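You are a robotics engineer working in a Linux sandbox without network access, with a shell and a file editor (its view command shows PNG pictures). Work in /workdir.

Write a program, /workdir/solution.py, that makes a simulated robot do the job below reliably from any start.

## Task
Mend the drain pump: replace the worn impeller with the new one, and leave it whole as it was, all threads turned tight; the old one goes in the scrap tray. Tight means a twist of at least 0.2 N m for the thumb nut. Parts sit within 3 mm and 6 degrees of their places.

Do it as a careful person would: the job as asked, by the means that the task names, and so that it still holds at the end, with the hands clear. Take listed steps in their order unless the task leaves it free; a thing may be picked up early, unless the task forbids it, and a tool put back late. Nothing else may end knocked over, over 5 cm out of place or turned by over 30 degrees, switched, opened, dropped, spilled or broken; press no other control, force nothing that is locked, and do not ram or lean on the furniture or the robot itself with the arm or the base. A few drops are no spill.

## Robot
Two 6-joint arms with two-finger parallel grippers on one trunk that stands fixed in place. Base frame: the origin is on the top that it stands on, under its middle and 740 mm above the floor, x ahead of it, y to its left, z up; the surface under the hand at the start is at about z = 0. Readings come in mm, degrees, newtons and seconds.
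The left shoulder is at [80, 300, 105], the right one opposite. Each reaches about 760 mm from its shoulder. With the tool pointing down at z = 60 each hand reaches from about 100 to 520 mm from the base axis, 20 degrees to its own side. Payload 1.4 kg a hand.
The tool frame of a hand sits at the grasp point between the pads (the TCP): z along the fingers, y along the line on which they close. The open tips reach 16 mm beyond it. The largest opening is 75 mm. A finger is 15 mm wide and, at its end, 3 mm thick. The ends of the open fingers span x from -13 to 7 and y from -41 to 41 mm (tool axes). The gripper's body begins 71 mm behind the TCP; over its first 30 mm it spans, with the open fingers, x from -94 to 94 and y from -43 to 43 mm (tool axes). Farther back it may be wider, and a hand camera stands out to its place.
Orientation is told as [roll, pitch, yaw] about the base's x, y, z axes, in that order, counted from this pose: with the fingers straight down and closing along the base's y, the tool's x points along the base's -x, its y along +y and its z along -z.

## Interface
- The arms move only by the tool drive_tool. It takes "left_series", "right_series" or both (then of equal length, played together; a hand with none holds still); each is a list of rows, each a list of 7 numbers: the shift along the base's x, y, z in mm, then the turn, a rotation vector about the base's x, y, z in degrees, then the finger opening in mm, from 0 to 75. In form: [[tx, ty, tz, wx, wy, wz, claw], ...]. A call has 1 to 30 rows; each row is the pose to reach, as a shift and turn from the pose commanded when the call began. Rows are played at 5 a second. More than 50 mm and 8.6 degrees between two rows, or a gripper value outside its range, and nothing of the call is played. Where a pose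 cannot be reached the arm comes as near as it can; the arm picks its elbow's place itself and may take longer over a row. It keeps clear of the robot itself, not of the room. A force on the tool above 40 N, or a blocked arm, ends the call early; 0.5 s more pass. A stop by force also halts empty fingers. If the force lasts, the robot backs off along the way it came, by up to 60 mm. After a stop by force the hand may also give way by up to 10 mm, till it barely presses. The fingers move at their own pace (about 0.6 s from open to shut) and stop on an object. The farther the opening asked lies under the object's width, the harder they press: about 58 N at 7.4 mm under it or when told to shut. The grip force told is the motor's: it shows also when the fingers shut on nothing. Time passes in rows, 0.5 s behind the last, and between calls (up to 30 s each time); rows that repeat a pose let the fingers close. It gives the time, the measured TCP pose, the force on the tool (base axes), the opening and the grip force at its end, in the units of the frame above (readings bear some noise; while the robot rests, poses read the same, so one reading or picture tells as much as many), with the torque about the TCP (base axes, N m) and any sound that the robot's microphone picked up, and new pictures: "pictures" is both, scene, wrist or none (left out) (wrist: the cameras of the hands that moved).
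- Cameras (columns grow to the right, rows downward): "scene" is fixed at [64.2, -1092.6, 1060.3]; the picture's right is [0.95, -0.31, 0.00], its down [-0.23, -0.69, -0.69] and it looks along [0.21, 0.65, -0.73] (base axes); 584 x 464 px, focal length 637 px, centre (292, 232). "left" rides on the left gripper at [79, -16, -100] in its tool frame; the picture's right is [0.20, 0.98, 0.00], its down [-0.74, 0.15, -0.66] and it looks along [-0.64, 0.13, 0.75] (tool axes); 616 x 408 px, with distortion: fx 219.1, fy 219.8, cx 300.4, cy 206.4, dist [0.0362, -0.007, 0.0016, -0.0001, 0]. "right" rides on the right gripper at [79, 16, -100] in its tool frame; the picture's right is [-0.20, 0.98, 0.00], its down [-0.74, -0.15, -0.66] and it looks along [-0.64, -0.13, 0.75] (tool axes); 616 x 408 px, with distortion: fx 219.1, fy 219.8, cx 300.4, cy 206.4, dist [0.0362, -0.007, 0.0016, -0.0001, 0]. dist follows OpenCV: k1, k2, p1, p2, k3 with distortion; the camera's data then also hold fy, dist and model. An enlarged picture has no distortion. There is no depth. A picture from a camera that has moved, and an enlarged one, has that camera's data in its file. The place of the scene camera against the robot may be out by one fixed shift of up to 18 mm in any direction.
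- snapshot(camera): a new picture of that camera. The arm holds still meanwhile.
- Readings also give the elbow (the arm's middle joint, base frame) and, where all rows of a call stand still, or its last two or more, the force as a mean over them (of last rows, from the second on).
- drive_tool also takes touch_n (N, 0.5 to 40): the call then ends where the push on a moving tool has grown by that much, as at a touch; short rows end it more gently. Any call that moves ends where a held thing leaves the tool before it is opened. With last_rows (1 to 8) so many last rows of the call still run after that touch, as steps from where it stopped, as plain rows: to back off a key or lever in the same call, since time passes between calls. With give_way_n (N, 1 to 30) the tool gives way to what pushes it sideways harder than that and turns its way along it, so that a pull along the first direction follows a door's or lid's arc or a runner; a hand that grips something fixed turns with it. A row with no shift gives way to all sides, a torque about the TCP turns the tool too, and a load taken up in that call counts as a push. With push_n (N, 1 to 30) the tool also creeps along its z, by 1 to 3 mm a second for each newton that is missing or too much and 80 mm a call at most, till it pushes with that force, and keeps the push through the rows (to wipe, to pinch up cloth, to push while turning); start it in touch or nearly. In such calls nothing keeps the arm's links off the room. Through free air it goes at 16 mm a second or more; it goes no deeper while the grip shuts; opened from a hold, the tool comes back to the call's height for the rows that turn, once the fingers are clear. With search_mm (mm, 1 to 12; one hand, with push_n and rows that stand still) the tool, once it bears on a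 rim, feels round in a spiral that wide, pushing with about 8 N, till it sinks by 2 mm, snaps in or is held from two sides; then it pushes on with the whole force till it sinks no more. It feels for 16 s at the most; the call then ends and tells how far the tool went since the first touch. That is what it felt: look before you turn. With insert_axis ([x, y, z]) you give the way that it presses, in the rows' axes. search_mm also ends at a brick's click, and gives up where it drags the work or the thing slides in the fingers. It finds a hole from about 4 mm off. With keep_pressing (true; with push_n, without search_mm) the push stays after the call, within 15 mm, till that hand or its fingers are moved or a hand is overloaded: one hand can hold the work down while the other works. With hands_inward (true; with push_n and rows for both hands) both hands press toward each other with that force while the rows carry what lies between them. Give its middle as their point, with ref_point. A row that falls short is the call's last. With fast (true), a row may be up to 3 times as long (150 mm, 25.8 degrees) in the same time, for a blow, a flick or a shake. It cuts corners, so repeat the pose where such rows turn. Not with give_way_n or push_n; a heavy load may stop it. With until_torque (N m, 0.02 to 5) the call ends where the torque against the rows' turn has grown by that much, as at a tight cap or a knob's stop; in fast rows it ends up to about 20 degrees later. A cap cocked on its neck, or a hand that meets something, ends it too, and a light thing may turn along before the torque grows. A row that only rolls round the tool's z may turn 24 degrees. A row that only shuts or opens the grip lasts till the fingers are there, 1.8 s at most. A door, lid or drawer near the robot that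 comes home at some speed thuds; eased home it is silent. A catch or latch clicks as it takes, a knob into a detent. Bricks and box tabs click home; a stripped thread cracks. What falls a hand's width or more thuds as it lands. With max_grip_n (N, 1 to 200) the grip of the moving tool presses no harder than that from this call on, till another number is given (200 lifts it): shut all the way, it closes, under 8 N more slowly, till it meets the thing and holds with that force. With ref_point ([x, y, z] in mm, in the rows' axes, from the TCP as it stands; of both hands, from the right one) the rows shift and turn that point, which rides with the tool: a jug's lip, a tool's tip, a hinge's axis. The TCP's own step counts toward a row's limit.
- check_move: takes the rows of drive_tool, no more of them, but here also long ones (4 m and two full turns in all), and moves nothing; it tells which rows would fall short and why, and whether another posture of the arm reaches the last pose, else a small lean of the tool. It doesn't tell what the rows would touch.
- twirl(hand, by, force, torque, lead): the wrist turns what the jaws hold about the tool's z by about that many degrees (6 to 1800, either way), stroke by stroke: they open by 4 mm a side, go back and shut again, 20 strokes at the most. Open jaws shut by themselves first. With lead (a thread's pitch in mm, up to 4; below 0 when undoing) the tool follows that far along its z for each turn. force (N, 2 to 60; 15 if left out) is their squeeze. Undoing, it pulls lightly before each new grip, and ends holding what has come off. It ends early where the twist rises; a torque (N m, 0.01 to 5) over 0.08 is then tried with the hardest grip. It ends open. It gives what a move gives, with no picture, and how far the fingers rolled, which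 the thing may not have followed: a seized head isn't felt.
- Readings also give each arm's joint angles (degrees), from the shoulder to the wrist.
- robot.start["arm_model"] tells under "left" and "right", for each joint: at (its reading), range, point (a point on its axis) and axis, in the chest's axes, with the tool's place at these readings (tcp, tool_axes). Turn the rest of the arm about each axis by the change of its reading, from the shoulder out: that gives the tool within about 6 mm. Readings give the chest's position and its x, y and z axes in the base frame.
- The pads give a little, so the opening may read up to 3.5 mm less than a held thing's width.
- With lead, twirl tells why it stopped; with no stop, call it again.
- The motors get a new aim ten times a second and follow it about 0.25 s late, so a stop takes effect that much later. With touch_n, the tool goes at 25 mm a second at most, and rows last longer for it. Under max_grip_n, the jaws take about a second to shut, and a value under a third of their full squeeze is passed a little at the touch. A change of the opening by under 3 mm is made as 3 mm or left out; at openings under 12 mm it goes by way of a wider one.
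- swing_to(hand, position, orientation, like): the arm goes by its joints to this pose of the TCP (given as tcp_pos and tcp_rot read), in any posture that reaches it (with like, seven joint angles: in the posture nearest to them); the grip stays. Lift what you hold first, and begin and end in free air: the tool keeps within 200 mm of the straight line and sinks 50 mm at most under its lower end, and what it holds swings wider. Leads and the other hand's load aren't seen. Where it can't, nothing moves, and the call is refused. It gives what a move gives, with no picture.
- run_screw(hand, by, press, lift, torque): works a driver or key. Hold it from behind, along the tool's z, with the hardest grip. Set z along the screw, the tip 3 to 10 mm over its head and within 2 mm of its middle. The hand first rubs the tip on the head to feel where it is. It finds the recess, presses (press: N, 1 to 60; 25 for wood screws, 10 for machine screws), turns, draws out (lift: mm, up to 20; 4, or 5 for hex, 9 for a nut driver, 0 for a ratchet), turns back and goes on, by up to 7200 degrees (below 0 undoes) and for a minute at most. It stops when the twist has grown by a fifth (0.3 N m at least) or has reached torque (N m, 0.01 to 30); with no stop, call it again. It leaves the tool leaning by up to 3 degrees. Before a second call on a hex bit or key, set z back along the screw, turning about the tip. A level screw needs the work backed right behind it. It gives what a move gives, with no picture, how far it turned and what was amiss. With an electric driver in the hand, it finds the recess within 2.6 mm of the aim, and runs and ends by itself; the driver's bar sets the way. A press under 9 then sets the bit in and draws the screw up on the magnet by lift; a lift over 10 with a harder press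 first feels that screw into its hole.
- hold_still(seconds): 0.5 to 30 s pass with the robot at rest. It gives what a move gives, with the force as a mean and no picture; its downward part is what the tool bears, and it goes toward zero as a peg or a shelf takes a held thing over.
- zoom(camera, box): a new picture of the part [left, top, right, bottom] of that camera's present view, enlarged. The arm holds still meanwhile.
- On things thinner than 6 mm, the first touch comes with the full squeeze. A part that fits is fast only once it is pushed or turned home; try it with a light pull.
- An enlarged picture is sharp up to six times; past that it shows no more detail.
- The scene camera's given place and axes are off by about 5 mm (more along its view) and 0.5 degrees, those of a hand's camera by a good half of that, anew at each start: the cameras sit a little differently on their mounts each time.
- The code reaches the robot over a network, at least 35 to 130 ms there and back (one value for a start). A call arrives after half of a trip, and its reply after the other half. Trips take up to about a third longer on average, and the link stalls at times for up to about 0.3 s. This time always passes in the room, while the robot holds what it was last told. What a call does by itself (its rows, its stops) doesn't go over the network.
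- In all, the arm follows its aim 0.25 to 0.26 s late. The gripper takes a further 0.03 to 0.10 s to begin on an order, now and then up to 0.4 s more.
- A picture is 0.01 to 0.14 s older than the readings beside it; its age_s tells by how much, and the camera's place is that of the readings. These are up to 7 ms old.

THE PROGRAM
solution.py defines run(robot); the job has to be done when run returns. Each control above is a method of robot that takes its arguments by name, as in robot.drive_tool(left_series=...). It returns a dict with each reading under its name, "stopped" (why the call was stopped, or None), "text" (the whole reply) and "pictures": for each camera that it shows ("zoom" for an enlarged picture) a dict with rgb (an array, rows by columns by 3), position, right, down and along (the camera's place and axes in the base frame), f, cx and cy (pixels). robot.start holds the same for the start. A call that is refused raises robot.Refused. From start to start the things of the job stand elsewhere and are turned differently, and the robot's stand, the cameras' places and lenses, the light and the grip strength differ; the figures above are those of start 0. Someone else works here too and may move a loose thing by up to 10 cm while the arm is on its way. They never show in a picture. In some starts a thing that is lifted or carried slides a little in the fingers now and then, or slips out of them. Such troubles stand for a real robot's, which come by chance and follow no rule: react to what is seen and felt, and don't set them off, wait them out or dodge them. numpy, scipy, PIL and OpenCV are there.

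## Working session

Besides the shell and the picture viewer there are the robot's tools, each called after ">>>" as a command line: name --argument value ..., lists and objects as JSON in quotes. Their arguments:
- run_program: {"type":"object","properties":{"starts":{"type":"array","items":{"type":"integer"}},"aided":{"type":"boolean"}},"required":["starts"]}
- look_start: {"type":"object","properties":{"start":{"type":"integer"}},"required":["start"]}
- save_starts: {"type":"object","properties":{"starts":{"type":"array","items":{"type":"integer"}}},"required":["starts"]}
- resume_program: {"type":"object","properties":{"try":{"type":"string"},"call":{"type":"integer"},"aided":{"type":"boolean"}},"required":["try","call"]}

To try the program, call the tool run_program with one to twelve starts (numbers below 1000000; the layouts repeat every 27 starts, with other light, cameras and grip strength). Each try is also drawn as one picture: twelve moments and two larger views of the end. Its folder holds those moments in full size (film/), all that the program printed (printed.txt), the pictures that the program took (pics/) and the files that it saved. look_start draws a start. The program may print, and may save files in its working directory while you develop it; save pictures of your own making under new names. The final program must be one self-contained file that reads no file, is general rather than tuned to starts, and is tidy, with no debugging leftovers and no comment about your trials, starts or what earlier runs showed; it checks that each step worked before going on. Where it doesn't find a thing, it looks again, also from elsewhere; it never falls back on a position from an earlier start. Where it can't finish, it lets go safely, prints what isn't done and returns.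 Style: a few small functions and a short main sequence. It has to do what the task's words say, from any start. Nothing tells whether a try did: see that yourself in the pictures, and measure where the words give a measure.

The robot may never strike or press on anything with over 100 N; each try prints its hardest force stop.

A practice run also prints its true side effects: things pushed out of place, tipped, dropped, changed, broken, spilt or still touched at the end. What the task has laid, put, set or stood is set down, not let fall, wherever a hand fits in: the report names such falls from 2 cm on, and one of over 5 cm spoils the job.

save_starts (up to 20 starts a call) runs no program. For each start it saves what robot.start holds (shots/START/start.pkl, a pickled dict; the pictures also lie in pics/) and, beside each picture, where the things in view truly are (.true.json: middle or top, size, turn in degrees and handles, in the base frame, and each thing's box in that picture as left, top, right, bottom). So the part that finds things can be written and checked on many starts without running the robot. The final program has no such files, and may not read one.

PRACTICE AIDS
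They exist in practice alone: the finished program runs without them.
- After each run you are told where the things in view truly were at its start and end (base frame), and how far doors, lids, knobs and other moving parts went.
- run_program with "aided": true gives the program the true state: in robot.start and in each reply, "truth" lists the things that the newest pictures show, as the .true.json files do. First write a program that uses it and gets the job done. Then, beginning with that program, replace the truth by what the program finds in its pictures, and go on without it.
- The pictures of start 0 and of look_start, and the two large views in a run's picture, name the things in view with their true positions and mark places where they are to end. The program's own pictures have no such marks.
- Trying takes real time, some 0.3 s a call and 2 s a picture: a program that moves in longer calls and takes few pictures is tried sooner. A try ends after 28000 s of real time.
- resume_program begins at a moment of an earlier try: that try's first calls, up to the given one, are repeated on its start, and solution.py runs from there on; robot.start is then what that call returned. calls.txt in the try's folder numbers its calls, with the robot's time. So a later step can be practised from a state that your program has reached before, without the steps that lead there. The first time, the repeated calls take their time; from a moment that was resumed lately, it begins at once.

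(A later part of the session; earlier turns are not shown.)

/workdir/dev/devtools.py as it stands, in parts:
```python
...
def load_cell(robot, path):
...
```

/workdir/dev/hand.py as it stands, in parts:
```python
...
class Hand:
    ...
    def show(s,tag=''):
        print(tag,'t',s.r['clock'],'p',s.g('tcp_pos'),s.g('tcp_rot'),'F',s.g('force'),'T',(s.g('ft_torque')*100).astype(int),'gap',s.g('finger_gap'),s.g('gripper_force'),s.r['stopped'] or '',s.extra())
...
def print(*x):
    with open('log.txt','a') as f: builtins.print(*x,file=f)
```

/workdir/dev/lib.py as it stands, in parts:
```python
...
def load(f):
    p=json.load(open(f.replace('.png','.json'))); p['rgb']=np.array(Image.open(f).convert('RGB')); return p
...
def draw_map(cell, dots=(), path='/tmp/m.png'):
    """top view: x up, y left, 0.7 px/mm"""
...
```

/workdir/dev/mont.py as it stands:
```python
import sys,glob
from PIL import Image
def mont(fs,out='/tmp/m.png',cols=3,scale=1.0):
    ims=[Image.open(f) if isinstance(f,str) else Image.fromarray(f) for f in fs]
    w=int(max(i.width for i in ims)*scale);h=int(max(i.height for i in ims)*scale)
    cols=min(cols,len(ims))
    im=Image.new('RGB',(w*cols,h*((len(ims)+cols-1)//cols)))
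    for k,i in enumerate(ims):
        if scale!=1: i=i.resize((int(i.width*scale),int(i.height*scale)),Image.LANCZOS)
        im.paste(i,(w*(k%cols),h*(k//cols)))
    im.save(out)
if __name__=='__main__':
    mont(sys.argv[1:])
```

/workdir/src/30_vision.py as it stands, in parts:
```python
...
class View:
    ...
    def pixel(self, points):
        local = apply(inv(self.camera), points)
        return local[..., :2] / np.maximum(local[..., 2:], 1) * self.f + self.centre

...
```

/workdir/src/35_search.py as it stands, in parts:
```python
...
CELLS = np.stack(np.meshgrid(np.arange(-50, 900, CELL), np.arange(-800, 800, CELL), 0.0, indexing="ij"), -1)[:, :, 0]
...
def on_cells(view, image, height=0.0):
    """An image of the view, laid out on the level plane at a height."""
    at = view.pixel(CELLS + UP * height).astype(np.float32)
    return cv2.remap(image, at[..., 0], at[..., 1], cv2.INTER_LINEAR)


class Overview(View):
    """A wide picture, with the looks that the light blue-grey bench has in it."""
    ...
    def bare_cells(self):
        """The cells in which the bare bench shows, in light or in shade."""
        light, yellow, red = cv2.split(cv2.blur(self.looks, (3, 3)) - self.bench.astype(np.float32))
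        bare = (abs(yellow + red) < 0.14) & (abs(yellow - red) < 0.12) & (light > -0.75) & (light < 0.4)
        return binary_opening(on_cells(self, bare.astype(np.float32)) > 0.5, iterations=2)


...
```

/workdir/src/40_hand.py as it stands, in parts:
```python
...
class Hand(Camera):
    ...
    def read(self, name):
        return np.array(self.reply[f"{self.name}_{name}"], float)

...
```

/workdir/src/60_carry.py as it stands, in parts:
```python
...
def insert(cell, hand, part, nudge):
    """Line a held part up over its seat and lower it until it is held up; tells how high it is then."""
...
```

>>> run_program --starts '[55,56,57,85,61,65,66,68,69,72,74,76]' --aided true

```text
start 55: the program ran to its end; ended at 1034 s after 659 calls; force stops 0; side effects: none; picture: runs/033_start55/film.png
truly, at the start (base frame, mm): drain pump motor middle [290.0, -362.0, 51.0], turned -47.0 degrees; new impeller middle [466.0, -344.0, 12.0], turned -158.0 degrees; pump cover middle [287.0, -365.0, 96.0], turned -47.0 degrees; thumb nut middle [330.0, -324.0, 99.0], turned -47.0 degrees; thumb nut middle [236.0, -346.0, 99.0], turned -47.0 degrees; thumb nut middle [303.0, -417.0, 99.0], turned -47.0 degrees; pump scrap top [266.0, -129.0, 4.0], turned -75.0 degrees; coiled drain hose middle [460.0, 210.0, 39.0], turned -90.0 degrees; tool case middle [470.0, -830.0, 58.0], turned -2.0 degrees
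truly, at the end (base frame, mm): drain pump motor middle [286.0, -360.0, 51.0], turned -48.0 degrees; pump cover middle [284.0, -361.0, 96.0], turned -48.0 degrees; thumb nut middle [328.0, -322.0, 99.0], turned -162.0 degrees; thumb nut middle [233.0, -342.0, 99.0], turned -62.0 degrees; thumb nut middle [297.0, -415.0, 99.0], turned -111.0 degrees; worn impeller middle [269.0, -130.0, 16.0], turned 15.0 degrees; pump scrap top [266.0, -129.0, 4.0], turned -75.0 degrees; coiled drain hose middle [460.0, 210.0, 39.0], turned -90.0 degrees

start 56: the program ran to its end; ended at 1171 s after 754 calls; force stops 0; side effects: none; picture: runs/033_start56/film.png
truly, at the start (base frame, mm): drain pump motor middle [216.0, -115.0, 51.0], turned -18.0 degrees; new impeller middle [479.0, -357.0, 12.0], turned -171.0 degrees; pump cover middle [215.0, -118.0, 96.0], turned -18.0 degrees; thumb nut middle [233.0, -61.0, 99.0], turned -18.0 degrees; thumb nut middle [161.0, -126.0, 99.0], turned -18.0 degrees; thumb nut middle [253.0, -156.0, 99.0], turned -18.0 degrees; pump scrap top [430.0, -73.0, 4.0], turned -22.0 degrees; coiled drain hose middle [460.0, 310.0, 39.0], turned -90.0 degrees; scrap tray middle [430.0, -73.0, 14.0], turned -22.0 degrees; leaflet middle [676.0, -241.0, 133.0], turned -90.0 degrees; tool case middle [470.0, -730.0, 58.0], turned -2.0 degrees
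truly, at the end (base frame, mm): drain pump motor middle [212.0, -117.0, 51.0], turned -20.0 degrees; pump cover middle [210.0, -120.0, 96.0], turned -20.0 degrees; thumb nut middle [231.0, -65.0, 99.0], turned -25.0 degrees; thumb nut middle [157.0, -127.0, 99.0], turned -81.0 degrees; thumb nut middle [248.0, -160.0, 99.0], turned -89.0 degrees; worn impeller middle [436.0, -69.0, 16.0], turned 8.0 degrees; pump scrap top [430.0, -73.0, 4.0], turned -22.0 degrees; coiled drain hose middle [460.0, 310.0, 39.0], turned -90.0 degrees; scrap tray middle [430.0, -73.0, 14.0], turned -22.0 degrees

start 57: the program ran to its end; ended at 1182 s after 775 calls; force stops 0; side effects: none; picture: runs/033_start57/film.png
truly, at the start (base frame, mm): drain pump motor middle [387.0, -258.0, 51.0], turned -119.0 degrees; new impeller middle [402.0, -433.0, 12.0], turned -9.0 degrees; pump cover middle [384.0, -256.0, 96.0], turned -119.0 degrees; thumb nut middle [436.0, -285.0, 99.0], turned -119.0 degrees; thumb nut middle [386.0, -202.0, 99.0], turned -119.0 degrees; thumb nut middle [339.0, -287.0, 99.0], turned -119.0 degrees; pump scrap top [310.0, -64.0, 4.0], turned -87.0 degrees; coiled drain hose middle [410.0, 260.0, 39.0], turned -90.0 degrees; tool case middle [420.0, -780.0, 58.0], turned -2.0 degrees; scrap tray middle [310.0, -64.0, 14.0], turned -87.0 degrees
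truly, at the end (base frame, mm): drain pump motor middle [378.0, -260.0, 51.0], turned -120.0 degrees; new impeller middle [378.0, -259.0, 82.0], turned 0.0 degrees; pump cover middle [375.0, -257.0, 96.0], turned -120.0 degrees; thumb nut middle [427.0, -287.0, 99.0], turned -100.0 degrees; thumb nut middle [378.0, -204.0, 99.0], turned -68.0 degrees; thumb nut middle [330.0, -288.0, 99.0], turned 136.0 degrees; worn impeller middle [313.0, -67.0, 16.0], turned -117.0 degrees; pump scrap top [310.0, -64.0, 4.0], turned -87.0 degrees; coiled drain hose middle [410.0, 260.0, 39.0], turned -90.0 degrees

start 85: the program ran to its end; ended at 1215 s after 762 calls; force stops 0; side effects: none; picture: runs/033_start85/film.png
truly, at the start (base frame, mm): drain pump motor middle [215.0, -66.0, 51.0], turned -72.0 degrees; new impeller middle [215.0, -278.0, 12.0], turned -96.0 degrees; pump cover middle [211.0, -67.0, 96.0], turned -72.0 degrees; thumb nut middle [268.0, -49.0, 99.0], turned -72.0 degrees; thumb nut middle [173.0, -28.0, 99.0], turned -72.0 degrees; thumb nut middle [203.0, -121.0, 99.0], turned -72.0 degrees; pump scrap top [402.0, -202.0, 4.0], turned 113.0 degrees; coiled drain hose middle [460.0, 310.0, 39.0], turned -90.0 degrees; scrap tray middle [402.0, -202.0, 14.0], turned 113.0 degrees; leaflet middle [681.0, -319.0, 133.0], turned -89.0 degrees; tool case middle [470.0, -730.0, 58.0], turned -2.0 degrees
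truly, at the end (base frame, mm): drain pump motor middle [214.0, -67.0, 51.0], turned -73.0 degrees; pump cover middle [210.0, -68.0, 96.0], turned -73.0 degrees; thumb nut middle [267.0, -50.0, 99.0], turned 36.0 degrees; thumb nut middle [173.0, -29.0, 99.0], turned -18.0 degrees; thumb nut middle [201.0, -122.0, 99.0], turned -178.0 degrees; worn impeller middle [402.0, -203.0, 16.0], turned -97.0 degrees; pump scrap top [402.0, -202.0, 4.0], turned 113.0 degrees; coiled drain hose middle [460.0, 310.0, 39.0], turned -90.0 degrees; scrap tray middle [402.0, -202.0, 14.0], turned 113.0 degrees

start 61: the program ran to its end; ended at 1256 s after 826 calls; force stops 0; side effects: none; picture: runs/033_start61/film.png
truly, at the start (base frame, mm): drain pump motor middle [379.0, -368.0, 51.0], turned -144.0 degrees; new impeller middle [382.0, -564.0, 12.0], turned -25.0 degrees; pump cover middle [377.0, -365.0, 96.0], turned -144.0 degrees; thumb nut middle [412.0, -413.0, 99.0], turned -144.0 degrees; thumb nut middle [402.0, -317.0, 99.0], turned -144.0 degrees; thumb nut middle [324.0, -374.0, 99.0], turned -144.0 degrees; pump scrap top [285.0, -120.0, 4.0], turned -104.0 degrees; coiled drain hose middle [460.0, 210.0, 39.0], turned -90.0 degrees; tool case middle [470.0, -830.0, 58.0], turned -2.0 degrees; scrap tray middle [285.0, -120.0, 14.0], turned -104.0 degrees
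truly, at the end (base frame, mm): drain pump motor middle [372.0, -369.0, 51.0], turned -144.0 degrees; new impeller middle [372.0, -370.0, 82.0], turned 36.0 degrees; pump cover middle [371.0, -366.0, 96.0], turned -144.0 degrees; thumb nut middle [405.0, -415.0, 99.0], turned -145.0 degrees; thumb nut middle [395.0, -318.0, 99.0], turned 156.0 degrees; thumb nut middle [316.0, -376.0, 99.0], turned -83.0 degrees; worn impeller middle [278.0, -118.0, 16.0], turned -75.0 degrees; pump scrap top [285.0, -120.0, 4.0], turned -104.0 degrees; coiled drain hose middle [460.0, 210.0, 39.0], turned -90.0 degrees

start 65: the program ran to its end; ended at 1084 s after 732 calls; force stops 0; side effects: none; picture: runs/033_start65/film.png
truly, at the start (base frame, mm): drain pump motor middle [389.0, -287.0, 51.0], turned -89.0 degrees; new impeller middle [415.0, -478.0, 12.0], turned -22.0 degrees; pump cover middle [385.0, -287.0, 96.0], turned -89.0 degrees; thumb nut middle [445.0, -286.0, 99.0], turned -89.0 degrees; thumb nut middle [360.0, -239.0, 99.0], turned -89.0 degrees; thumb nut middle [361.0, -336.0, 99.0], turned -89.0 degrees; worn impeller middle [389.0, -287.0, 82.0], turned -89.0 degrees; pump scrap top [365.0, -61.0, 4.0], turned -81.0 degrees; coiled drain hose middle [460.0, 210.0, 39.0], turned -90.0 degrees; scrap tray middle [365.0, -61.0, 14.0], turned -81.0 degrees; leaflet middle [708.0, -359.0, 133.0], turned -94.0 degrees
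truly, at the end (base frame, mm): drain pump motor middle [389.0, -287.0, 51.0], turned -89.0 degrees; pump cover middle [385.0, -286.0, 96.0], turned -89.0 degrees; thumb nut middle [445.0, -285.0, 99.0], turned -147.0 degrees; thumb nut middle [359.0, -239.0, 99.0], turned -168.0 degrees; thumb nut middle [362.0, -336.0, 99.0], turned 165.0 degrees; worn impeller middle [372.0, -62.0, 16.0], turned -51.0 degrees; pump scrap top [365.0, -61.0, 4.0], turned -81.0 degrees; coiled drain hose middle [460.0, 210.0, 39.0], turned -90.0 degrees; scrap tray middle [365.0, -61.0, 14.0], turned -81.0 degrees

start 66: the program ran to its end; ended at 539 s after 336 calls; force stops 0; side effects: pump cover is still touched; picture: runs/033_start66/film.png
truly, at the start (base frame, mm): drain pump motor middle [240.0, -88.0, 51.0], turned -55.0 degrees; new impeller middle [366.0, -333.0, 12.0], turned -79.0 degrees; pump cover middle [237.0, -90.0, 96.0], turned -55.0 degrees; thumb nut middle [286.0, -56.0, 99.0], turned -55.0 degrees; thumb nut middle [189.0, -64.0, 99.0], turned -55.0 degrees; thumb nut middle [245.0, -144.0, 99.0], turned -55.0 degrees; pump scrap top [475.0, -25.0, 4.0], turned -69.0 degrees; coiled drain hose middle [460.0, 410.0, 39.0], turned -90.0 degrees; scrap tray middle [475.0, -25.0, 14.0], turned -69.0 degrees; leaflet middle [692.0, -130.0, 133.0], turned -96.0 degrees; tool case middle [470.0, -630.0, 58.0], turned -2.0 degrees
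truly, at the end (base frame, mm): drain pump motor middle [235.0, -97.0, 51.0], turned -56.0 degrees; new impeller middle [366.0, -333.0, 12.0], turned -79.0 degrees; pump cover middle [311.0, -294.0, 406.0], turned -79.0 degrees; thumb nut middle [403.0, -173.0, 9.0], turned -73.0 degrees; thumb nut middle [128.0, 60.0, 9.0], turned -36.0 degrees; thumb nut middle [292.0, -278.0, 9.0], turned -103.0 degrees; pump scrap top [475.0, -25.0, 4.0], turned -69.0 degrees; coiled drain hose middle [460.0, 410.0, 39.0], turned -90.0 degrees
Gave up: something is in the way of the right hand. Not done: park the cover, study the worn impeller, scrap the worn impeller, mount the new impeller, mount the cover, mount the thumb nut, mount the thumb nut, mount the thumb nut, scrap the worn impeller

start 68: the program ran to its end; ended at 1433 s after 1010 calls; force stops 0; side effects: none; picture: runs/033_start68/film.png
truly, at the start (base frame, mm): drain pump motor middle [368.0, -318.0, 51.0], turned -118.0 degrees; new impeller middle [419.0, -577.0, 12.0], turned 163.0 degrees; pump cover middle [365.0, -317.0, 96.0], turned -118.0 degrees; thumb nut middle [418.0, -344.0, 99.0], turned -118.0 degrees; thumb nut middle [366.0, -262.0, 99.0], turned -118.0 degrees; thumb nut middle [321.0, -348.0, 99.0], turned -118.0 degrees; pump scrap top [307.0, -112.0, 4.0], turned -121.0 degrees; coiled drain hose middle [460.0, 210.0, 39.0], turned -90.0 degrees; tool case middle [470.0, -830.0, 58.0], turned -2.0 degrees; scrap tray middle [307.0, -112.0, 14.0], turned -121.0 degrees
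truly, at the end (base frame, mm): drain pump motor middle [359.0, -317.0, 51.0], turned -115.0 degrees; new impeller middle [359.0, -316.0, 82.0], turned -175.0 degrees; pump cover middle [355.0, -315.0, 96.0], turned -115.0 degrees; thumb nut middle [314.0, -349.0, 99.0], turned -50.0 degrees; thumb nut middle [410.0, -340.0, 99.0], turned 37.0 degrees; thumb nut middle [354.0, -261.0, 99.0], turned -6.0 degrees; worn impeller middle [310.0, -111.0, 16.0], turned -62.0 degrees; pump scrap top [307.0, -112.0, 4.0], turned -121.0 degrees; coiled drain hose middle [460.0, 210.0, 39.0], turned -90.0 degrees

start 69: the program ran to its end; ended at 1180 s after 749 calls; force stops 0; side effects: none; picture: runs/033_start69/film.png
truly, at the start (base frame, mm): drain pump motor middle [211.0, -102.0, 51.0], turned -82.0 degrees; new impeller middle [243.0, -465.0, 12.0], turned -163.0 degrees; pump cover middle [207.0, -102.0, 96.0], turned -82.0 degrees; thumb nut middle [266.0, -94.0, 99.0], turned -82.0 degrees; thumb nut middle [177.0, -57.0, 99.0], turned -82.0 degrees; thumb nut middle [189.0, -153.0, 99.0], turned -82.0 degrees; pump scrap top [387.0, -217.0, 4.0], turned -20.0 degrees; coiled drain hose middle [360.0, 310.0, 39.0], turned -90.0 degrees; scrap tray middle [387.0, -217.0, 14.0], turned -20.0 degrees; leaflet middle [600.0, -229.0, 133.0], turned -86.0 degrees; tool case middle [370.0, -730.0, 58.0], turned -2.0 degrees
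truly, at the end (base frame, mm): drain pump motor middle [211.0, -101.0, 51.0], turned -82.0 degrees; new impeller middle [211.0, -101.0, 82.0], turned -82.0 degrees; pump cover middle [207.0, -101.0, 96.0], turned -82.0 degrees; thumb nut middle [266.0, -93.0, 99.0], turned -144.0 degrees; thumb nut middle [176.0, -56.0, 99.0], turned -144.0 degrees; thumb nut middle [190.0, -152.0, 99.0], turned -40.0 degrees; worn impeller middle [385.0, -215.0, 16.0], turned -21.0 degrees; pump scrap top [387.0, -217.0, 4.0], turned -20.0 degrees; coiled drain hose middle [360.0, 310.0, 39.0], turned -90.0 degrees; scrap tray middle [387.0, -217.0, 14.0], turned -20.0 degrees; leaflet middle [600.0, -229.0, 133.0], turned -86.0 degrees

start 72: the program ran to its end; ended at 1220 s after 830 calls; force stops 0; side effects: none; picture: runs/033_start72/film.png
truly, at the start (base frame, mm): drain pump motor middle [238.0, -155.0, 51.0], turned -87.0 degrees; new impeller middle [360.0, -432.0, 12.0], turned 119.0 degrees; pump cover middle [234.0, -155.0, 96.0], turned -87.0 degrees; thumb nut middle [293.0, -152.0, 99.0], turned -87.0 degrees; thumb nut middle [207.0, -108.0, 99.0], turned -87.0 degrees; thumb nut middle [212.0, -205.0, 99.0], turned -87.0 degrees; pump scrap top [441.0, -242.0, 4.0], turned 107.0 degrees; coiled drain hose middle [410.0, 310.0, 39.0], turned -90.0 degrees; scrap tray middle [441.0, -242.0, 14.0], turned 107.0 degrees; leaflet middle [672.0, -241.0, 133.0], turned -90.0 degrees; tool case middle [420.0, -730.0, 58.0], turned -2.0 degrees
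truly, at the end (base frame, mm): drain pump motor middle [235.0, -158.0, 51.0], turned -86.0 degrees; new impeller middle [235.0, -158.0, 82.0], turned -146.0 degrees; pump cover middle [231.0, -158.0, 96.0], turned -86.0 degrees; thumb nut middle [291.0, -154.0, 99.0], turned 72.0 degrees; thumb nut middle [204.0, -112.0, 99.0], turned -20.0 degrees; thumb nut middle [210.0, -208.0, 99.0], turned -101.0 degrees; worn impeller middle [442.0, -245.0, 16.0], turned -103.0 degrees; pump scrap top [441.0, -242.0, 4.0], turned 107.0 degrees; coiled drain hose middle [410.0, 310.0, 39.0], turned -90.0 degrees; scrap tray middle [441.0, -242.0, 14.0], turned 107.0 degrees

start 74: the program ran to its end; ended at 1154 s after 757 calls; force stops 0; side effects: none; picture: runs/033_start74/film.png
truly, at the start (base frame, mm): drain pump motor middle [316.0, -333.0, 51.0], turned -137.0 degrees; new impeller middle [333.0, -496.0, 12.0], turned 73.0 degrees; pump cover middle [314.0, -330.0, 96.0], turned -137.0 degrees; thumb nut middle [354.0, -374.0, 99.0], turned -137.0 degrees; thumb nut middle [333.0, -279.0, 99.0], turned -137.0 degrees; thumb nut middle [262.0, -345.0, 99.0], turned -137.0 degrees; worn impeller middle [316.0, -333.0, 82.0], turned -137.0 degrees; pump scrap top [341.0, -94.0, 4.0], turned -59.0 degrees; coiled drain hose middle [460.0, 210.0, 39.0], turned -90.0 degrees; scrap tray middle [341.0, -94.0, 14.0], turned -59.0 degrees; leaflet middle [670.0, -339.0, 133.0], turned -79.0 degrees
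truly, at the end (base frame, mm): drain pump motor middle [307.0, -329.0, 51.0], turned -136.0 degrees; pump cover middle [305.0, -326.0, 96.0], turned -136.0 degrees; thumb nut middle [346.0, -370.0, 99.0], turned 164.0 degrees; thumb nut middle [323.0, -276.0, 99.0], turned 109.0 degrees; thumb nut middle [253.0, -343.0, 99.0], turned -75.0 degrees; worn impeller middle [340.0, -93.0, 16.0], turned -88.0 degrees; pump scrap top [341.0, -94.0, 4.0], turned -59.0 degrees; coiled drain hose middle [460.0, 210.0, 39.0], turned -90.0 degrees; scrap tray middle [341.0, -94.0, 14.0], turned -59.0 degrees

start 76: the program ran to its end; ended at 1146 s after 783 calls; force stops 0; side effects: none; picture: runs/033_start76/film.png
truly, at the start (base frame, mm): drain pump motor middle [388.0, -309.0, 51.0], turned -100.0 degrees; new impeller middle [297.0, -539.0, 12.0], turned -131.0 degrees; pump cover middle [384.0, -309.0, 96.0], turned -100.0 degrees; thumb nut middle [443.0, -319.0, 99.0], turned -100.0 degrees; thumb nut middle [368.0, -257.0, 99.0], turned -100.0 degrees; thumb nut middle [352.0, -352.0, 99.0], turned -100.0 degrees; worn impeller middle [388.0, -309.0, 82.0], turned -100.0 degrees; pump scrap top [413.0, -125.0, 4.0], turned -82.0 degrees; coiled drain hose middle [460.0, 210.0, 39.0], turned -90.0 degrees; scrap tray middle [413.0, -125.0, 14.0], turned -82.0 degrees; leaflet middle [635.0, -284.0, 133.0], turned -87.0 degrees
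truly, at the end (base frame, mm): drain pump motor middle [389.0, -308.0, 51.0], turned -100.0 degrees; new impeller middle [389.0, -308.0, 82.0], turned -100.0 degrees; pump cover middle [386.0, -307.0, 96.0], turned -100.0 degrees; thumb nut middle [444.0, -318.0, 99.0], turned -128.0 degrees; thumb nut middle [370.0, -256.0, 99.0], turned 175.0 degrees; thumb nut middle [353.0, -351.0, 99.0], turned -139.0 degrees; worn impeller middle [416.0, -126.0, 16.0], turned -112.0 degrees; pump scrap top [413.0, -125.0, 4.0], turned -82.0 degrees; coiled drain hose middle [460.0, 210.0, 39.0], turned -90.0 degrees; scrap tray middle [413.0, -125.0, 14.0], turned -82.0 degrees; leaflet middle [635.0, -284.0, 133.0], turned -87.0 degrees
```

```bash
cd /workdir; for d in runs/033_*; do echo "== $d"; grep -E '^(STEP|TROUBLE|  !!| tumble)' $d/log.txt | awk '/^STEP/{s=$0;next}{print s" -> "$0}' | cut -c1-220; done; grep -n -A48 'STEP park cover' runs/033_start66/log.txt | head -70 | cut -c1-190
```

```text
== runs/033_start55
== runs/033_start56
STEP mount thumb nut call 351 812 -> TROUBLE the thumb nut is not where it should be
STEP mount thumb nut call 361 828 -> TROUBLE the pump is not where it should be
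STEP mount thumb nut call 377 855 -> TROUBLE the pump is not where it should be
== runs/033_start57
STEP mount new impeller call 288 769 -> TROUBLE the new impeller is not where it should be
== runs/033_start61
STEP study cover call 38 97 -> TROUBLE the pump is not where it should be
STEP study cover call 50 149 -> TROUBLE the pump is not where it should be
STEP mount new impeller call 336 844 -> TROUBLE the new impeller is not where it should be
== runs/033_start65
== runs/033_start66
STEP park cover call 255 700 -> TROUBLE something is in the way of the right hand
STEP park cover call 270 727 -> TROUBLE something is in the way of the right hand
STEP park cover call 276 735 -> TROUBLE something is in the way of the right hand
STEP park cover call 282 743 -> TROUBLE something is in the way of the right hand
STEP park cover call 288 753 -> TROUBLE something is in the way of the right hand
STEP park cover call 294 762 -> TROUBLE something is in the way of the right hand
== runs/033_start68
STEP park thumb nut call 42 215 ->   !! 94 195.2 r 25 [ 408.1 -357.3  176.3] lag [ 70.9 141.4 102.2] F [-0.5  0.3  0.4] T [-1 -1  2] gap 22.4 0.2  stopped in row 4 (right hand): the held thing left the tool; the commande
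STEP park thumb nut call 42 215 -> TROUBLE the right arm stopped (stopped in row 4 (right hand): the held thing left the tool; the commanded pose is now the measured one)
STEP mount thumb nut call 438 991 ->  tumble 707.61 left 90.16 90.16 [-78.8  81.7  14.5  72.5 124.4 109.6] [227.6  75.   13. ]
STEP mount thumb nut call 438 991 -> TROUBLE the thumb nut is not where it should be
STEP mount thumb nut call 597 1298 -> TROUBLE the thumb nut is not where it should be
STEP mount thumb nut call 608 1310 ->   !! 718 1033.5 r 2 [ 366.3 -260.2  111.5] lag [13.8 -3.1  0.9] F [ 2.1 -1.   0.4] T [ 3  8 12] gap 22.4 0.6 True stopped in row 2 (right hand): the held thing left the tool; the com
STEP mount thumb nut call 608 1310 -> TROUBLE the right arm stopped (stopped in row 2 (right hand): the held thing left the tool; the commanded pose is now the measured one)
STEP mount thumb nut call 721 1576 ->   !! 742 1065.4 r 2 [ 368.4 -260.9  112.1] lag [15.3 -4.3  1.4] F [-0.2 -1.3 -0.4] T [ 0 -3  1] gap 22.4 0.0 True stopped in row 2 (right hand): the held thing left the tool; the com
STEP mount thumb nut call 721 1576 -> TROUBLE the right arm stopped (stopped in row 2 (right hand): the held thing left the tool; the commanded pose is now the measured one)
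STEP mount thumb nut call 745 1620 ->   !! 764 1094.8 r 2 [ 368.1 -260.8  111.3] lag [15.7 -4.2  1.6] F [1.5 1.2 0.2] T [-1 -6  0] gap 22.4 0.1 True stopped in row 2 (right hand): the held thing left the tool; the comman
STEP mount thumb nut call 745 1620 -> TROUBLE the right arm stopped (stopped in row 2 (right hand): the held thing left the tool; the commanded pose is now the measured one)
STEP mount thumb nut call 789 1700 -> TROUBLE the thumb nut is not where it should be
STEP mount thumb nut call 797 1710 ->  tumble 193.49 right 179.47 107.74 [ -34.1   22.9  106.8   62.4  124.2 -110.8] [ 324.1 -560.5   16.8]
STEP mount thumb nut call 797 1710 ->   !! 816 1169.3 r 1 [ 328.3 -557.3   44.1] lag [0.3 0.1 3. ] F [-1.1  0.3  1.2] T [ 1 10  8] gap 25.0 31.1  the right forearm leant on something, up to 4 N
STEP mount thumb nut call 797 1710 ->   !! 817 1170.1 r 1 [ 328.1 -557.5   43.8] lag [ 0.1 -0.1  5.7] F [-0.9  1.9  1.3] T [8 8 5] gap 25.0 30.9  the right forearm leant on something, up to 5 N
STEP mount thumb nut call 797 1710 ->   !! 818 1170.9 r 1 [ 328.5 -557.6   46.4] lag [ 0.5 -0.2  4. ] F [-3.1  5.6 -0.8] T [-3  4  5] gap 25.0 31.2  the right forearm leant on something, up to 6 N
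STEP mount thumb nut call 797 1710 ->  tumble 36.11 right 92.98 20.98 [-32.9  23.2 102.5  52.4  54.   86.9] [ 322.7 -558.9    1.2]
STEP mount thumb nut call 797 1710 ->   !! 833 1190.4 r 7 [ 323.8 -559.4   44.2] lag [-0.1 -0.8  5.8] F [-1.6  1.9  2. ] T [4 9 6] gap 24.7 26.7  the right forearm leant on something, up to 10 N
STEP mount thumb nut call 797 1710 ->   !! 834 1191.2 r 1 [ 324.7 -559.2   44.8] lag [ 0.8 -0.6  9.4] F [-0.9  1.1  3.6] T [ 7 10  6] gap 24.7 26.3  the right forearm leant on something, up to 8 N
STEP mount thumb nut call 797 1710 ->   !! 835 1192.0 r 1 [ 324.6 -559.6   44.4] lag [ 0.7 -1.  12. ] F [-0.7  0.7  4.5] T [13 16  0] gap 24.7 26.7  the right forearm leant on something, up to 11 N
STEP mount thumb nut call 797 1710 ->   !! 836 1192.7 r 1 [ 324.9 -559.3   45.1] lag [ 1.  -0.7  8.5] F [-2.7  4.5  1.2] T [-1  8  0] gap 24.7 26.3  the right forearm leant on something, up to 10 N
STEP mount thumb nut call 797 1710 -> TROUBLE the thumb nut is the other way round
STEP mount thumb nut call 842 1770 ->  tumble 148.85 right 175.92 107.95 [-46.1   4.8 130.    9.4  93.7  -5.1] [ 314.8 -570.8   16.9]
STEP mount thumb nut call 842 1770 -> TROUBLE the thumb nut is the other way round
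STEP mount thumb nut call 847 1776 ->   !! 978 1384.9 r 2 [ 324.1 -352.9  111.6] lag [12.5 -7.7  2.7] F [ 1.  -1.1 -0.7] T [ 5  5 12] gap 22.4 0.7 True stopped in row 2 (right hand): the held thing left the tool; the com
STEP mount thumb nut call 847 1776 -> TROUBLE the right arm stopped (stopped in row 2 (right hand): the held thing left the tool; the commanded pose is now the measured one)
== runs/033_start69
== runs/033_start72
STEP mount thumb nut call 383 841 -> TROUBLE the thumb nut is not where it should be
== runs/033_start74
== runs/033_start76
STEP park thumb nut call 148 487 ->   !! 200 401.6 r 29 [ 262.8 -440.1   71.8] lag [-1.8 -1.9 -0.3] F [-0.2  0.2  1.6] T [4 3 5] gap 23.0 0.0  stopped in row 29 (right hand): the held thing left the tool; the commanded p
STEP park thumb nut call 148 487 -> TROUBLE the right arm stopped (stopped in row 29 (right hand): the held thing left the tool; the commanded pose is now the measured one)
STEP mount thumb nut call 597 1362 ->  tumble 159.23 right 179.74 107.78 [-42.2   2.1 131.7  32.8 123.8 -66.9] [ 274.  -530.4   16.9]
STEP mount thumb nut call 597 1362 ->  tumble 36.61 right 93.68 21.68 [-32.8  12.  118.   48.3  54.   87.1] [ 284.4 -523.4    1.3]
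== runs/033_start85
STEP mount thumb nut call 511 1113 -> TROUBLE the thumb nut is not where it should be
416:STEP park cover call 255 700
417- plan cover 2.68 right
418- travel right level 140 [ 234.4 -109.9  157.8] [45.9  3.6 91.  82.3 90.2  8.7]
419-    . 256 453.9 r 14 [ 232.8 -110.8  168.6] lag [0.3 0.7 1.9] F [-1.4 -3.3 -2.9] T [ 2 -2  4] gap 48.8 0.0  
420-   see 86 pump 0.95 [ 231.6 -126.2   -0.7] [ -6.5  -1.4 -53.2] (235, -97, 51, -56, 0)
421-   see 86 cover 0.92 [ 236.7 -120.2   69.1] [ -6.6  -1.2 -53.2] (232, -99, 96, -56, 0)
422-  miss [  5.2  -7.7 -29. ] 2.55 [-2.  -5.  -0.3 -1.7 -1.  -2.3]
423-    . 258 457.2 r 7 [ 238.9 -117.3  139.8] lag [1.2 0.8 0.2] F [-1.9 -1.3 -0.8] T [-5 -7  3] gap 48.8 0.1  
424-   see 87 pump 0.94 [ 233.1 -124.1   -1. ] [ -6.5  -1.2 -53.3] (235, -97, 51, -56, 0)
425-   see 87 cover 0.91 [ 238.4 -118.    69. ] [ -6.6  -1.3 -53.4] (232, -99, 96, -56, 0)
426-  miss [ 0.5  1.3 -0.4] 0.4 [-1.3 -5.   0.3  0.1 -1.7 -1.2]
427-    . 260 458.8 r 4 [ 237.9 -117.   117.4] lag [0.2 1.1 0.1] F [1.1 1.1 2. ] T [-2  7  6] gap 48.8 0.0  
428-   see 88 pump 0.9 [ 235.  -121.7   -1.5] [ -6.3  -1.3 -53.2] (235, -97, 51, -56, 0)
429-   see 88 cover 0.91 [ 240.2 -115.7   68.7] [ -6.4  -1.3 -53.2] (232, -99, 96, -56, 0)
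430-    . 262 460.6 r 1 [ 237.1 -117.4  116.3] lag [-0.6  0.7 -1. ] F [1.6 0.3 0. ] T [ 2 -4  5] gap 31.4 26.4  
431-    . 263 461.8 r 3 [ 236.8 -117.9  127.2] lag [-0.9  0.2 -0.6] F [-1.2 -1.6 -3.7] T [ 2 -3 -1] gap 31.4 26.2  
432-  lift 10.9
433-    . 264 464.3 r 10 [ 236.9 -118.   165.1] lag [-0.8  0.1  0.3] F [-1.9 -2.6 -3.3] T [ 5 -4  3] gap 31.4 25.9  
434- travel right level 180 [ 301.1 -501.4   88.4] [-40.3   9.1 100.3  60.9  88.7   8.3]
435-    . 265 469.3 r 19 [ 289.7 -496.3  102.9] lag [-9.   2.5  6. ] F [-1.7  1.5  5. ] T [-16  -7 -13] gap 30.7 26.0  
436-  covered 0 322 821
437-   see 89 cover 0.18 [ 289.  -502.2   49.2] [  -1.5   -0.6 -141.4] (300, -530, 96, -146, 74)
438-    . 268 471.5 r 7 [ 284.8 -498.5   93.6] lag [-13.9   0.3  30.7] F [-6.8  2.6 19. ] T [-91 -81  -8] gap 30.7 26.1  
439-TROUBLE something is in the way of the right hand
440-    . 269 472.2 r 1 [ 290.6 -494.   111. ] lag [-8.1  4.8  3.1] F [-5.5  3.7 -4. ] T [-8  7  1] gap 30.7 25.8 True 
441-    . 270 473.0 r 0 [ 291.1 -494.3  107.8] lag [-7.6  4.5 -0.1] F [-0.9  1.   0.1] T [10  9  4] gap 30.7 25.9 sync 
442:STEP park cover call 270 727
443- travel right level 90 [ 301.1 -501.4   88.4] [-40.3   9.1 100.3  60.9  88.8   8.1]
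444-    . 271 474.9 r 7 [ 289.2 -495.8  101.8] lag [-9.5  3.   4.9] F [-3.4  0.3  4.8] T [-11 -15 -14] gap 30.7 26.3  
445-  covered 0 312 821
446-   see 90 cover 0.18 [ 286.8 -500.    49.6] [  -2.5   -1.4 -140.7] (299, -530, 95, -146, 74)
447-    . 274 477.1 r 7 [ 284.7 -498.7   93.6] lag [-14.    0.1  30.7] F [-8.3  3.7 18.9] T [-99 -86 -10] gap 30.7 25.9  
448-TROUBLE something is in the way of the right hand
449-    . 275 477.9 r 1 [ 291.3 -494.1  109.1] lag [-7.4  4.7  1.2] F [-5.3  4.  -3.9] T [-3  6 -1] gap 30.7 26.1 True 
450-    . 276 478.6 r 0 [ 290.9 -494.5  107.9] lag [-7.8  4.3  0. ] F [-0.5  1.9  0.7] T [ 2  7 -3] gap 30.7 25.9 sync 
451:STEP park cover call 276 735
452- travel right level 90 [ 301.1 -501.4   88.4] [-40.3   9.1 100.3  60.9  88.8   8.1]
453-    . 277 480.6 r 7 [ 289.5 -495.6  102.1] lag [-9.2  3.2  5.2] F [ 0.9 -1.3  6.7] T [-22 -13 -15] gap 30.7 25.8  
454-  covered 0 314 821
455-   see 91 cover 0.17 [ 288.4 -502.6   47.9] [  -1.8   -1.4 -138.9] (299, -530, 95, -146, 74)
456-    . 280 482.8 r 7 [ 284.5 -498.9   94. ] lag [-14.2  -0.1  31.1] F [-7.2  2.3 21.3] T [-92 -76 -10] gap 30.7 26.2  
457-TROUBLE something is in the way of the right hand
458-    . 281 483.5 r 1 [ 290.7 -494.4  110.1] lag [-8.   4.4  2.2] F [-4.9  4.  -2.8] T [-10   2   1] gap 30.7 25.9 True 
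459-    . 282 484.3 r 0 [ 290.9 -494.6  108.5] lag [-7.8  4.2  0.6] F [-0.9  2.1  0.9] T [-6  4 -1] gap 30.7 26.1 sync 
460:STEP park cover call 282 743
461- travel right level 90 [ 301.  -501.4   88.4] [-40.3   9.1 100.3  60.9  88.8   7.9]
462-    . 283 486.3 r 7 [ 288.7 -496.6  101. ] lag [-10.    2.2   4.1] F [-1.5 -0.6  7. ] T [-24 -18 -15] gap 30.7 25.8  
463-  covered 0 316 821
464-   see 92 cover 0.13 [ 287.3 -502.3   46.6] [  -2.9   -1.  -139.2] (298, -531, 94, -146, 74)
465-    . 286 488.4 r 7 [ 284.3 -499.1   93.8] lag [-14.4  -0.3  30.9] F [-8.8  3.5 19.4] T [-97 -86   0] gap 30.7 26.9  
466-TROUBLE something is in the way of the right hand
467-    . 287 489.2 r 1 [ 291.  -494.7  108.3] lag [-7.7  4.1  0.4] F [-2.6  1.6 -1.4] T [-1 17  0] gap 30.7 25.8 True 
468-    . 288 490.0 r 0 [ 291.  -494.6  108.3] lag [-7.7  4.2  0.4] F [-2.   1.7  0. ] T [-1 15 -1] gap 30.7 25.8 sync 
469:STEP park cover call 288 753
470- travel right level 90 [ 301.  -501.5   88.4] [-40.3   9.1 100.2  60.9  88.9   7.4]
471-    . 289 491.9 r 7 [ 289.4 -495.7  103.2] lag [-9.2  3.2  6.3] F [-3.2  0.8  4.7] T [-28 -18 -20] gap 30.7 25.5  
472-  covered 0 313 821
473-   see 93 cover 0.16 [ 287.9 -501.2   49.8] [  -1.7   -1.  -138.3] (299, -530, 96, -145, 74)
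474-    . 292 494.1 r 7 [ 284.1 -499.3   93.9] lag [-14.5  -0.4  31. ] F [-8.1  4.1 19. ] T [-100  -95  -23] gap 30.7 25.5  
475-TROUBLE something is in the way of the right hand
476-    . 293 494.9 r 1 [ 289.6 -495.2  109.4] lag [-9.   3.7  1.5] F [-4.5  2.8 -3.6] T [-11   3   1] gap 30.7 26.3 True 
477-    . 294 495.6 r 0 [ 290.  -495.4  108.5] lag [-8.6  3.5  0.6] F [-1.7  1.8 -0.6] T [0 6 1] gap 30.7 25.7 sync 
478:STEP park cover call 294 762
479- travel right level 90 [ 301.  -501.5   88.4] [-40.3   9.1 100.2  60.9  89.    6.9]
480-    . 295 497.6 r 7 [ 287.7 -496.8  101.2] lag [-10.9   2.1   4.3] F [-4.2  1.3  2.9] T [-34 -26 -25] gap 30.7 26.4  
481-  covered 0 318 821
482-   see 94 cover 0.14 [ 286.  -501.6   48.9] [  -1.9   -1.  -138.8] (297, -531, 94, -145, 74)
483-    . 298 499.7 r 7 [ 283.7 -499.7   93.7] lag [-14.9  -0.8  30.8] F [-7.3  4.  19.6] T [-96 -88 -10] gap 30.7 25.9  
484-TROUBLE something is in the way of the right hand
485-    . 299 500.5 r 1 [ 290.9 -494.   109.2] lag [-7.7  4.9  1.3] F [-5.5  3.  -4.6] T [-13   3   4] gap 30.7 26.0 True 
```

```bash
cd /workdir && cat > dev/show.py <<'E'
# show.py run name name ... : montage of pics / fits
import sys,glob; sys.path.insert(0,'/workdir/dev')
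from mont import mont
from PIL import Image
import numpy as np
run=sys.argv[1]; ims=[]
for n in sys.argv[2:]:
    if n.startswith('@'): run=n[1:]; continue
    f=glob.glob('/workdir/runs/%s/%s*'%(run,n if n.startswith(('fit','film')) else 'pics/'+n)); f=[x for x in f if x.endswith(('png','jpg'))][0]
    im=Image.open(f).convert('RGB'); ims.append(np.array(im.resize((560,int(560*im.size[1]/im.size[0])))))
h=max(i.shape[0] for i in ims); ims=[np.pad(i,((0,h-i.shape[0]),(0,0),(0,0))) for i in ims]
mont(ims,cols=min(3,len(ims)))
E
ls runs/033_start66/pics | grep png | tail -26 | tr '\n' ' '; ls runs/033_start66/film; sed -n 262,268p runs/033_start66/calls.txt | cut -c1-200; python3 dev/show.py 033_start66 fit088 266_ fit089 film/08 film/09 film/12 2>&1 | tail -1
```

```text
298_zoom.png 300_zoom.png 305_right.png 306_zoom.png 312_right.png 313_zoom.png 318_right.png 319_zoom.png 324_right.png 325_zoom.png 330_right.png 331_zoom.png 337_right.png 338_zoom.png 343_right.png 344_zoom.png 349_right.png 350_zoom.png 355_right.png 356_zoom.png 361_right.png 362_zoom.png 368_right.png 369_zoom.png 374_right.png 375_zoom.png 00_0s.png
01_38s.png
02_55s.png
03_80s.png
04_104s.png
05_139s.png
06_174s.png
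07_218s.png
08_284s.png
09_359s.png
10_449s.png
11_539s.png
262 460.6 s drive_tool
263 461.8 s drive_tool
264 464.3 s drive_tool
265 469.3 s drive_tool
266 469.3 s snapshot
267 469.4 s zoom
268 471.5 s drive_tool
IndexError: list index out of range
```

```bash
cd /workdir && ls runs/033_start66/pics | grep png | tail -30 | head -6| tr '\n' ' '; python3 dev/show.py 033_start66 fit088 305_ fit089 film/10 film/11 fit086
```

```text
278_right.png 279_zoom.png 294_zoom.png 296_zoom.png 298_zoom.png 300_zoom.png 
```

View /tmp/m.png

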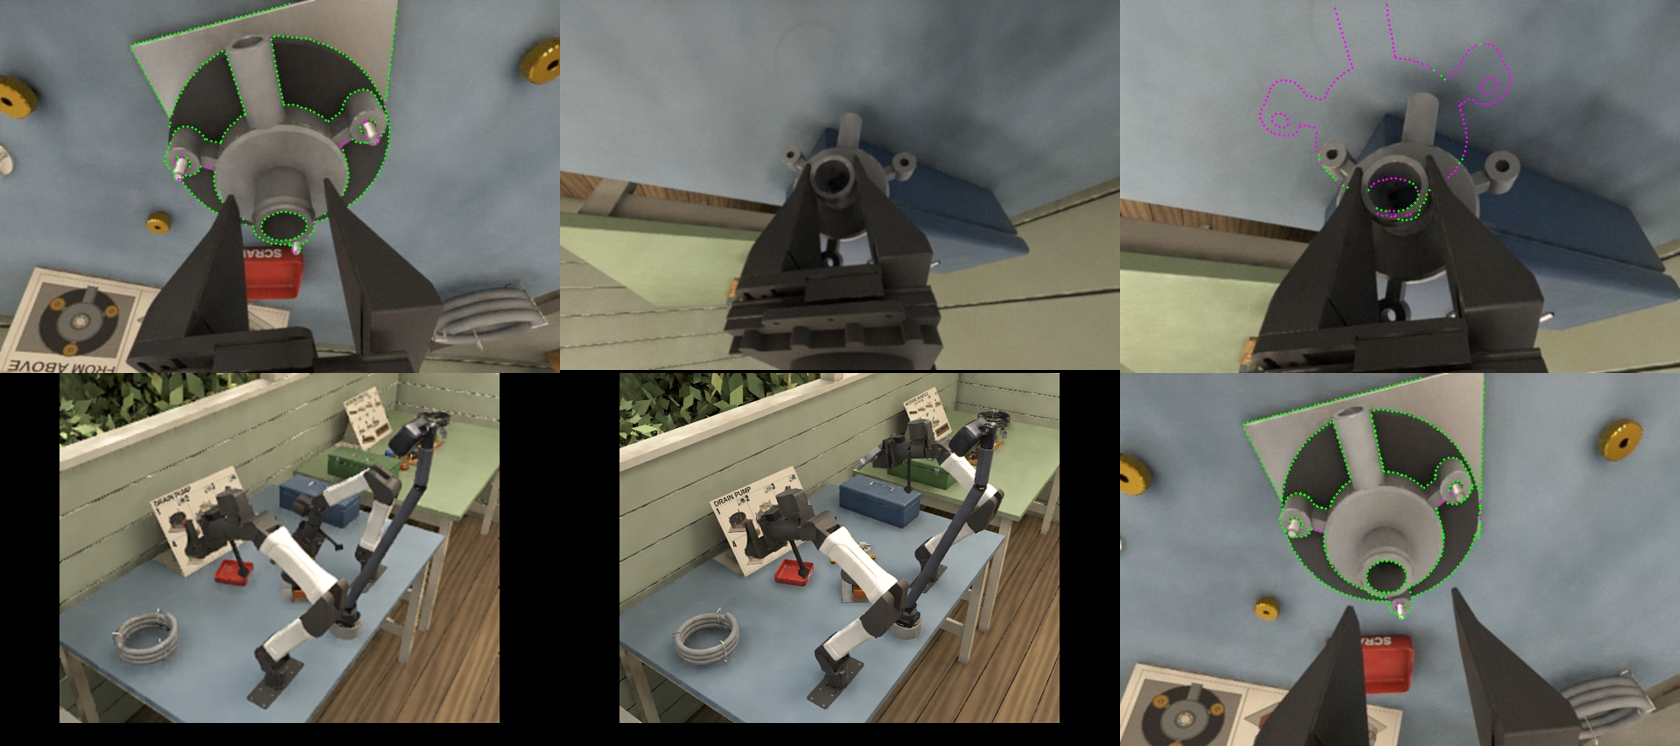

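```bash
cd /workdir && cat > /tmp/t.py <<'E'
exec(open('/workdir/dev/lib.py').read())
run='033_start66'
d='/workdir/runs/%s/'%run
cell=load_cell(None,sorted(glob.glob(d+'cell*.pkl'))[0])
ims=[]
fs=[f for f in sorted(glob.glob(d+'pics/*.png')) if 'zoom' not in f and not os.path.basename(f).startswith('000')][:5]
for f in fs:
    c=[c for c in cell.hands+[cell.scene] if c.name in f][0]
    v=Overview(load(f),c.correction); im=v.rgb.copy(); print(f,v.bench.round(2))
    for p in v.pixel(CELLS[v.bare_cells()]): cv2.circle(im,(int(p[0]),int(p[1])),1,(255,0,255),-1)
    ims.append(cv2.resize(im,(616,408)))
cell.posts=lambda h=cell.hands[1],p=cell.posts:p(h)
draw_map(cell,[(301,-501),(470,-630)],'/tmp/map.png'); ims.append(cv2.resize(np.array(Image.open('/tmp/map.png')),(616,408)))
mont(ims,cols=3)
E
python3 /tmp/t.py
```

```text
/workdir/runs/033_start66/pics/010_left.png [ 5.  -0.1 -0.1]
/workdir/runs/033_start66/pics/021_left.png [ 5.  -0.  -0.1]
/workdir/runs/033_start66/pics/032_right.png [ 4.9 -0.  -0.1]
/workdir/runs/033_start66/pics/039_right.png [ 5.  -0.  -0.1]
/workdir/runs/033_start66/pics/044_scene.png [ 4.9 -0.  -0.1]
```

View /tmp/m.png

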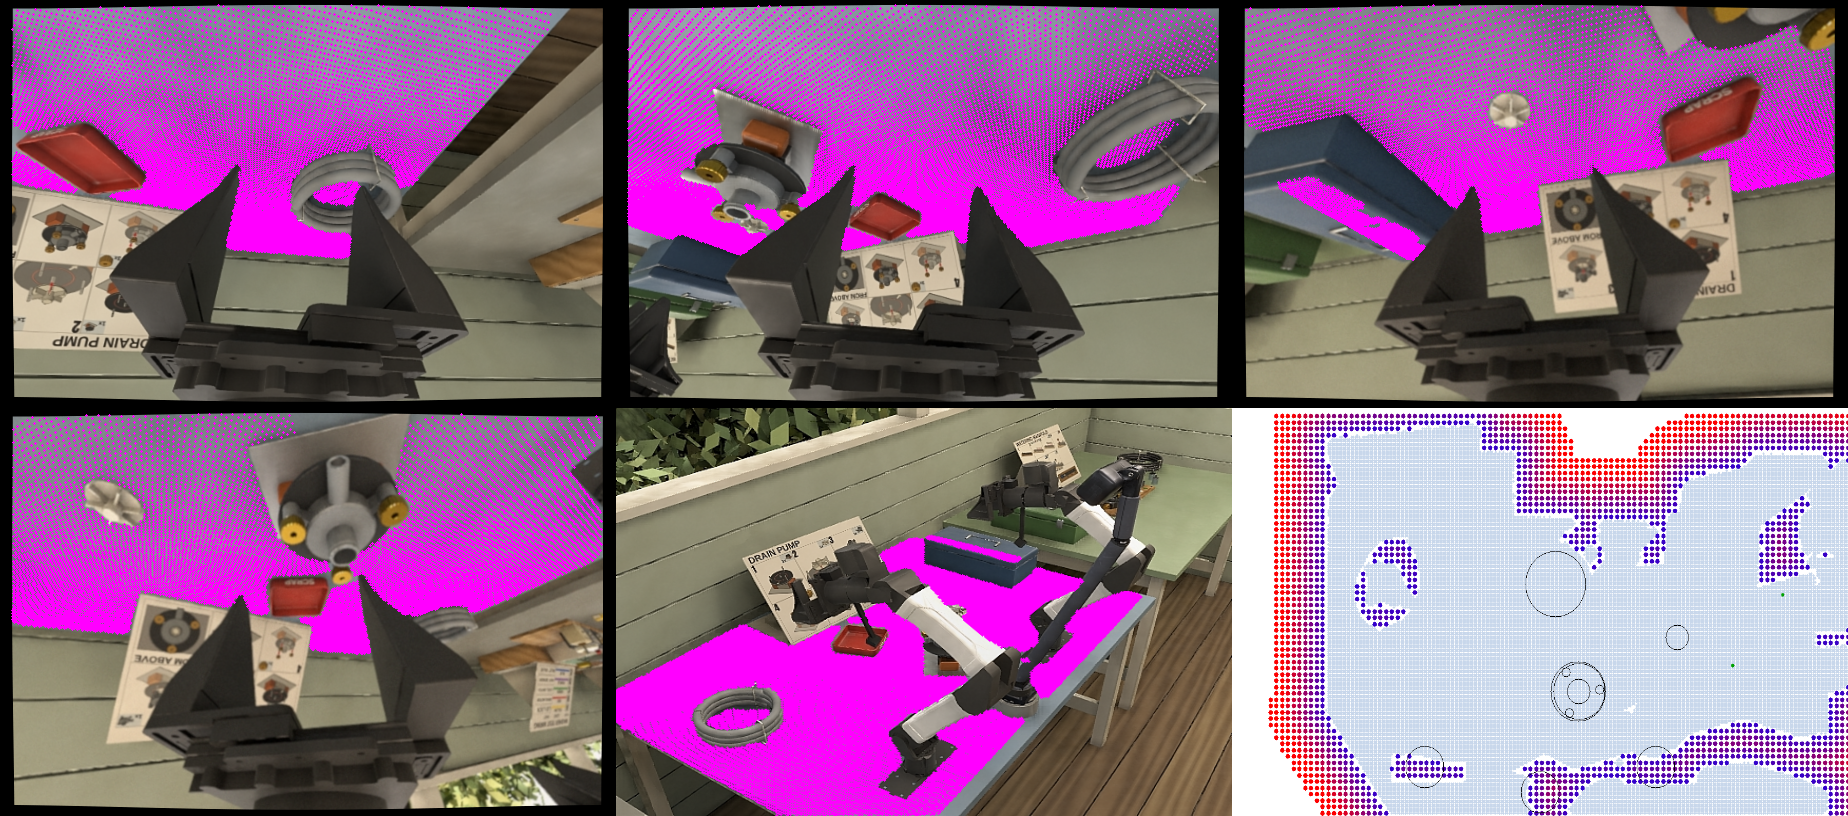

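```bash
cd /workdir && cat > dev/maps.py <<'E'
exec(open('/workdir/dev/lib.py').read())
def survey_views(run):
    d='/workdir/runs/%s/'%run
    cell=load_cell(None,sorted(glob.glob(d+'cell*.pkl'))[0])
    fs=[f for f in sorted(glob.glob(d+'pics/*.png')) if 'zoom' not in f and not os.path.basename(f).startswith('000')][:5]
    return cell,[Overview(load(f),[c for c in cell.hands+[cell.scene] if c.name in f][0].correction) for f in fs]
def top(v,mask=None):
    im=on_cells(v,v.rgb).copy()
    if mask is not None: im[mask]=(im[mask]*.6+np.array([100,0,100])).astype(np.uint8)
    return cv2.resize(im[::-1,::-1],None,fx=2,fy=2,interpolation=cv2.INTER_NEAREST)
if __name__=='__main__':
    cell,vs=survey_views(sys.argv[1])
    ims=[top(v,v.bare_cells()) for v in vs]+[top(vs[-1],cell.bare)]
    mont(ims,cols=3)
E
python3 dev/maps.py 033_start66; grep -n 'spot\|cand' runs/033_start66/log.txt | head -20
```

```text
10:   candidate [465. 385.   0.] 0.33
11:   spot 2 pump 0.2 [471.  410.1  -7.4] [ -0.9  -0.3 -28.7] (240, -88, 51, -55, 0)
12:   candidate [390. 410.   0.] 0.32
13:   spot 3 pump 0.13 [425.3 401.6   7.2] [  -0.4   -0.5 -134.2] (240, -88, 51, -55, 0)
14:   candidate [510. -20.   0.] 0.73
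15:   spot 4 scrap tray 0.9 [495.2 -40.6  12.5] [-1.5 -1.1 21.7] (475, -25, 14, -69, 0)
16:   candidate [665.  10.   0.] 0.7
17:   spot 5 new impeller 0.3 [674.6  12.8  12.1] [ 0.4  0.6 -7.1] (366, -333, 12, -79, 0)
18:   candidate [ 665. -250.    0.] 0.7
19:   spot 6 new impeller 0.23 [ 673.6 -242.     3.8] [-0.2 -0.5 14.4] (366, -333, 12, -79, 0)
20:   candidate [670. -50.   0.] 0.67
21:   spot 7 new impeller 0.18 [679.3 -42.6   8.5] [-0.   0.3 30.1] (366, -333, 12, -79, 0)
25:   candidate [ 240. -115.    0.] 0.55
26:   spot 9 pump 0.82 [ 239.5 -105.3   18.1] [ -1.6  -2.6 -54.8] (240, -88, 51, -55, 0)
27:   candidate [645.  35.   0.] 0.82
28:   spot 10 new impeller 0.24 [653.9  35.3  16.1] [ 0.2  0.5 28.9] (366, -333, 12, -79, 0)
29:   candidate [ 650. -245.    0.] 0.71
30:   spot 11 new impeller 0.0 [ 650. -245.    0.] [0. 0. 0.] (366, -333, 12, -79, 0)
31:   candidate [ 645. -185.    0.] 0.69
32:   spot 12 new impeller 0.0 [ 645. -185.    0.] [0. 0. 0.] (366, -333, 12, -79, 0)
```

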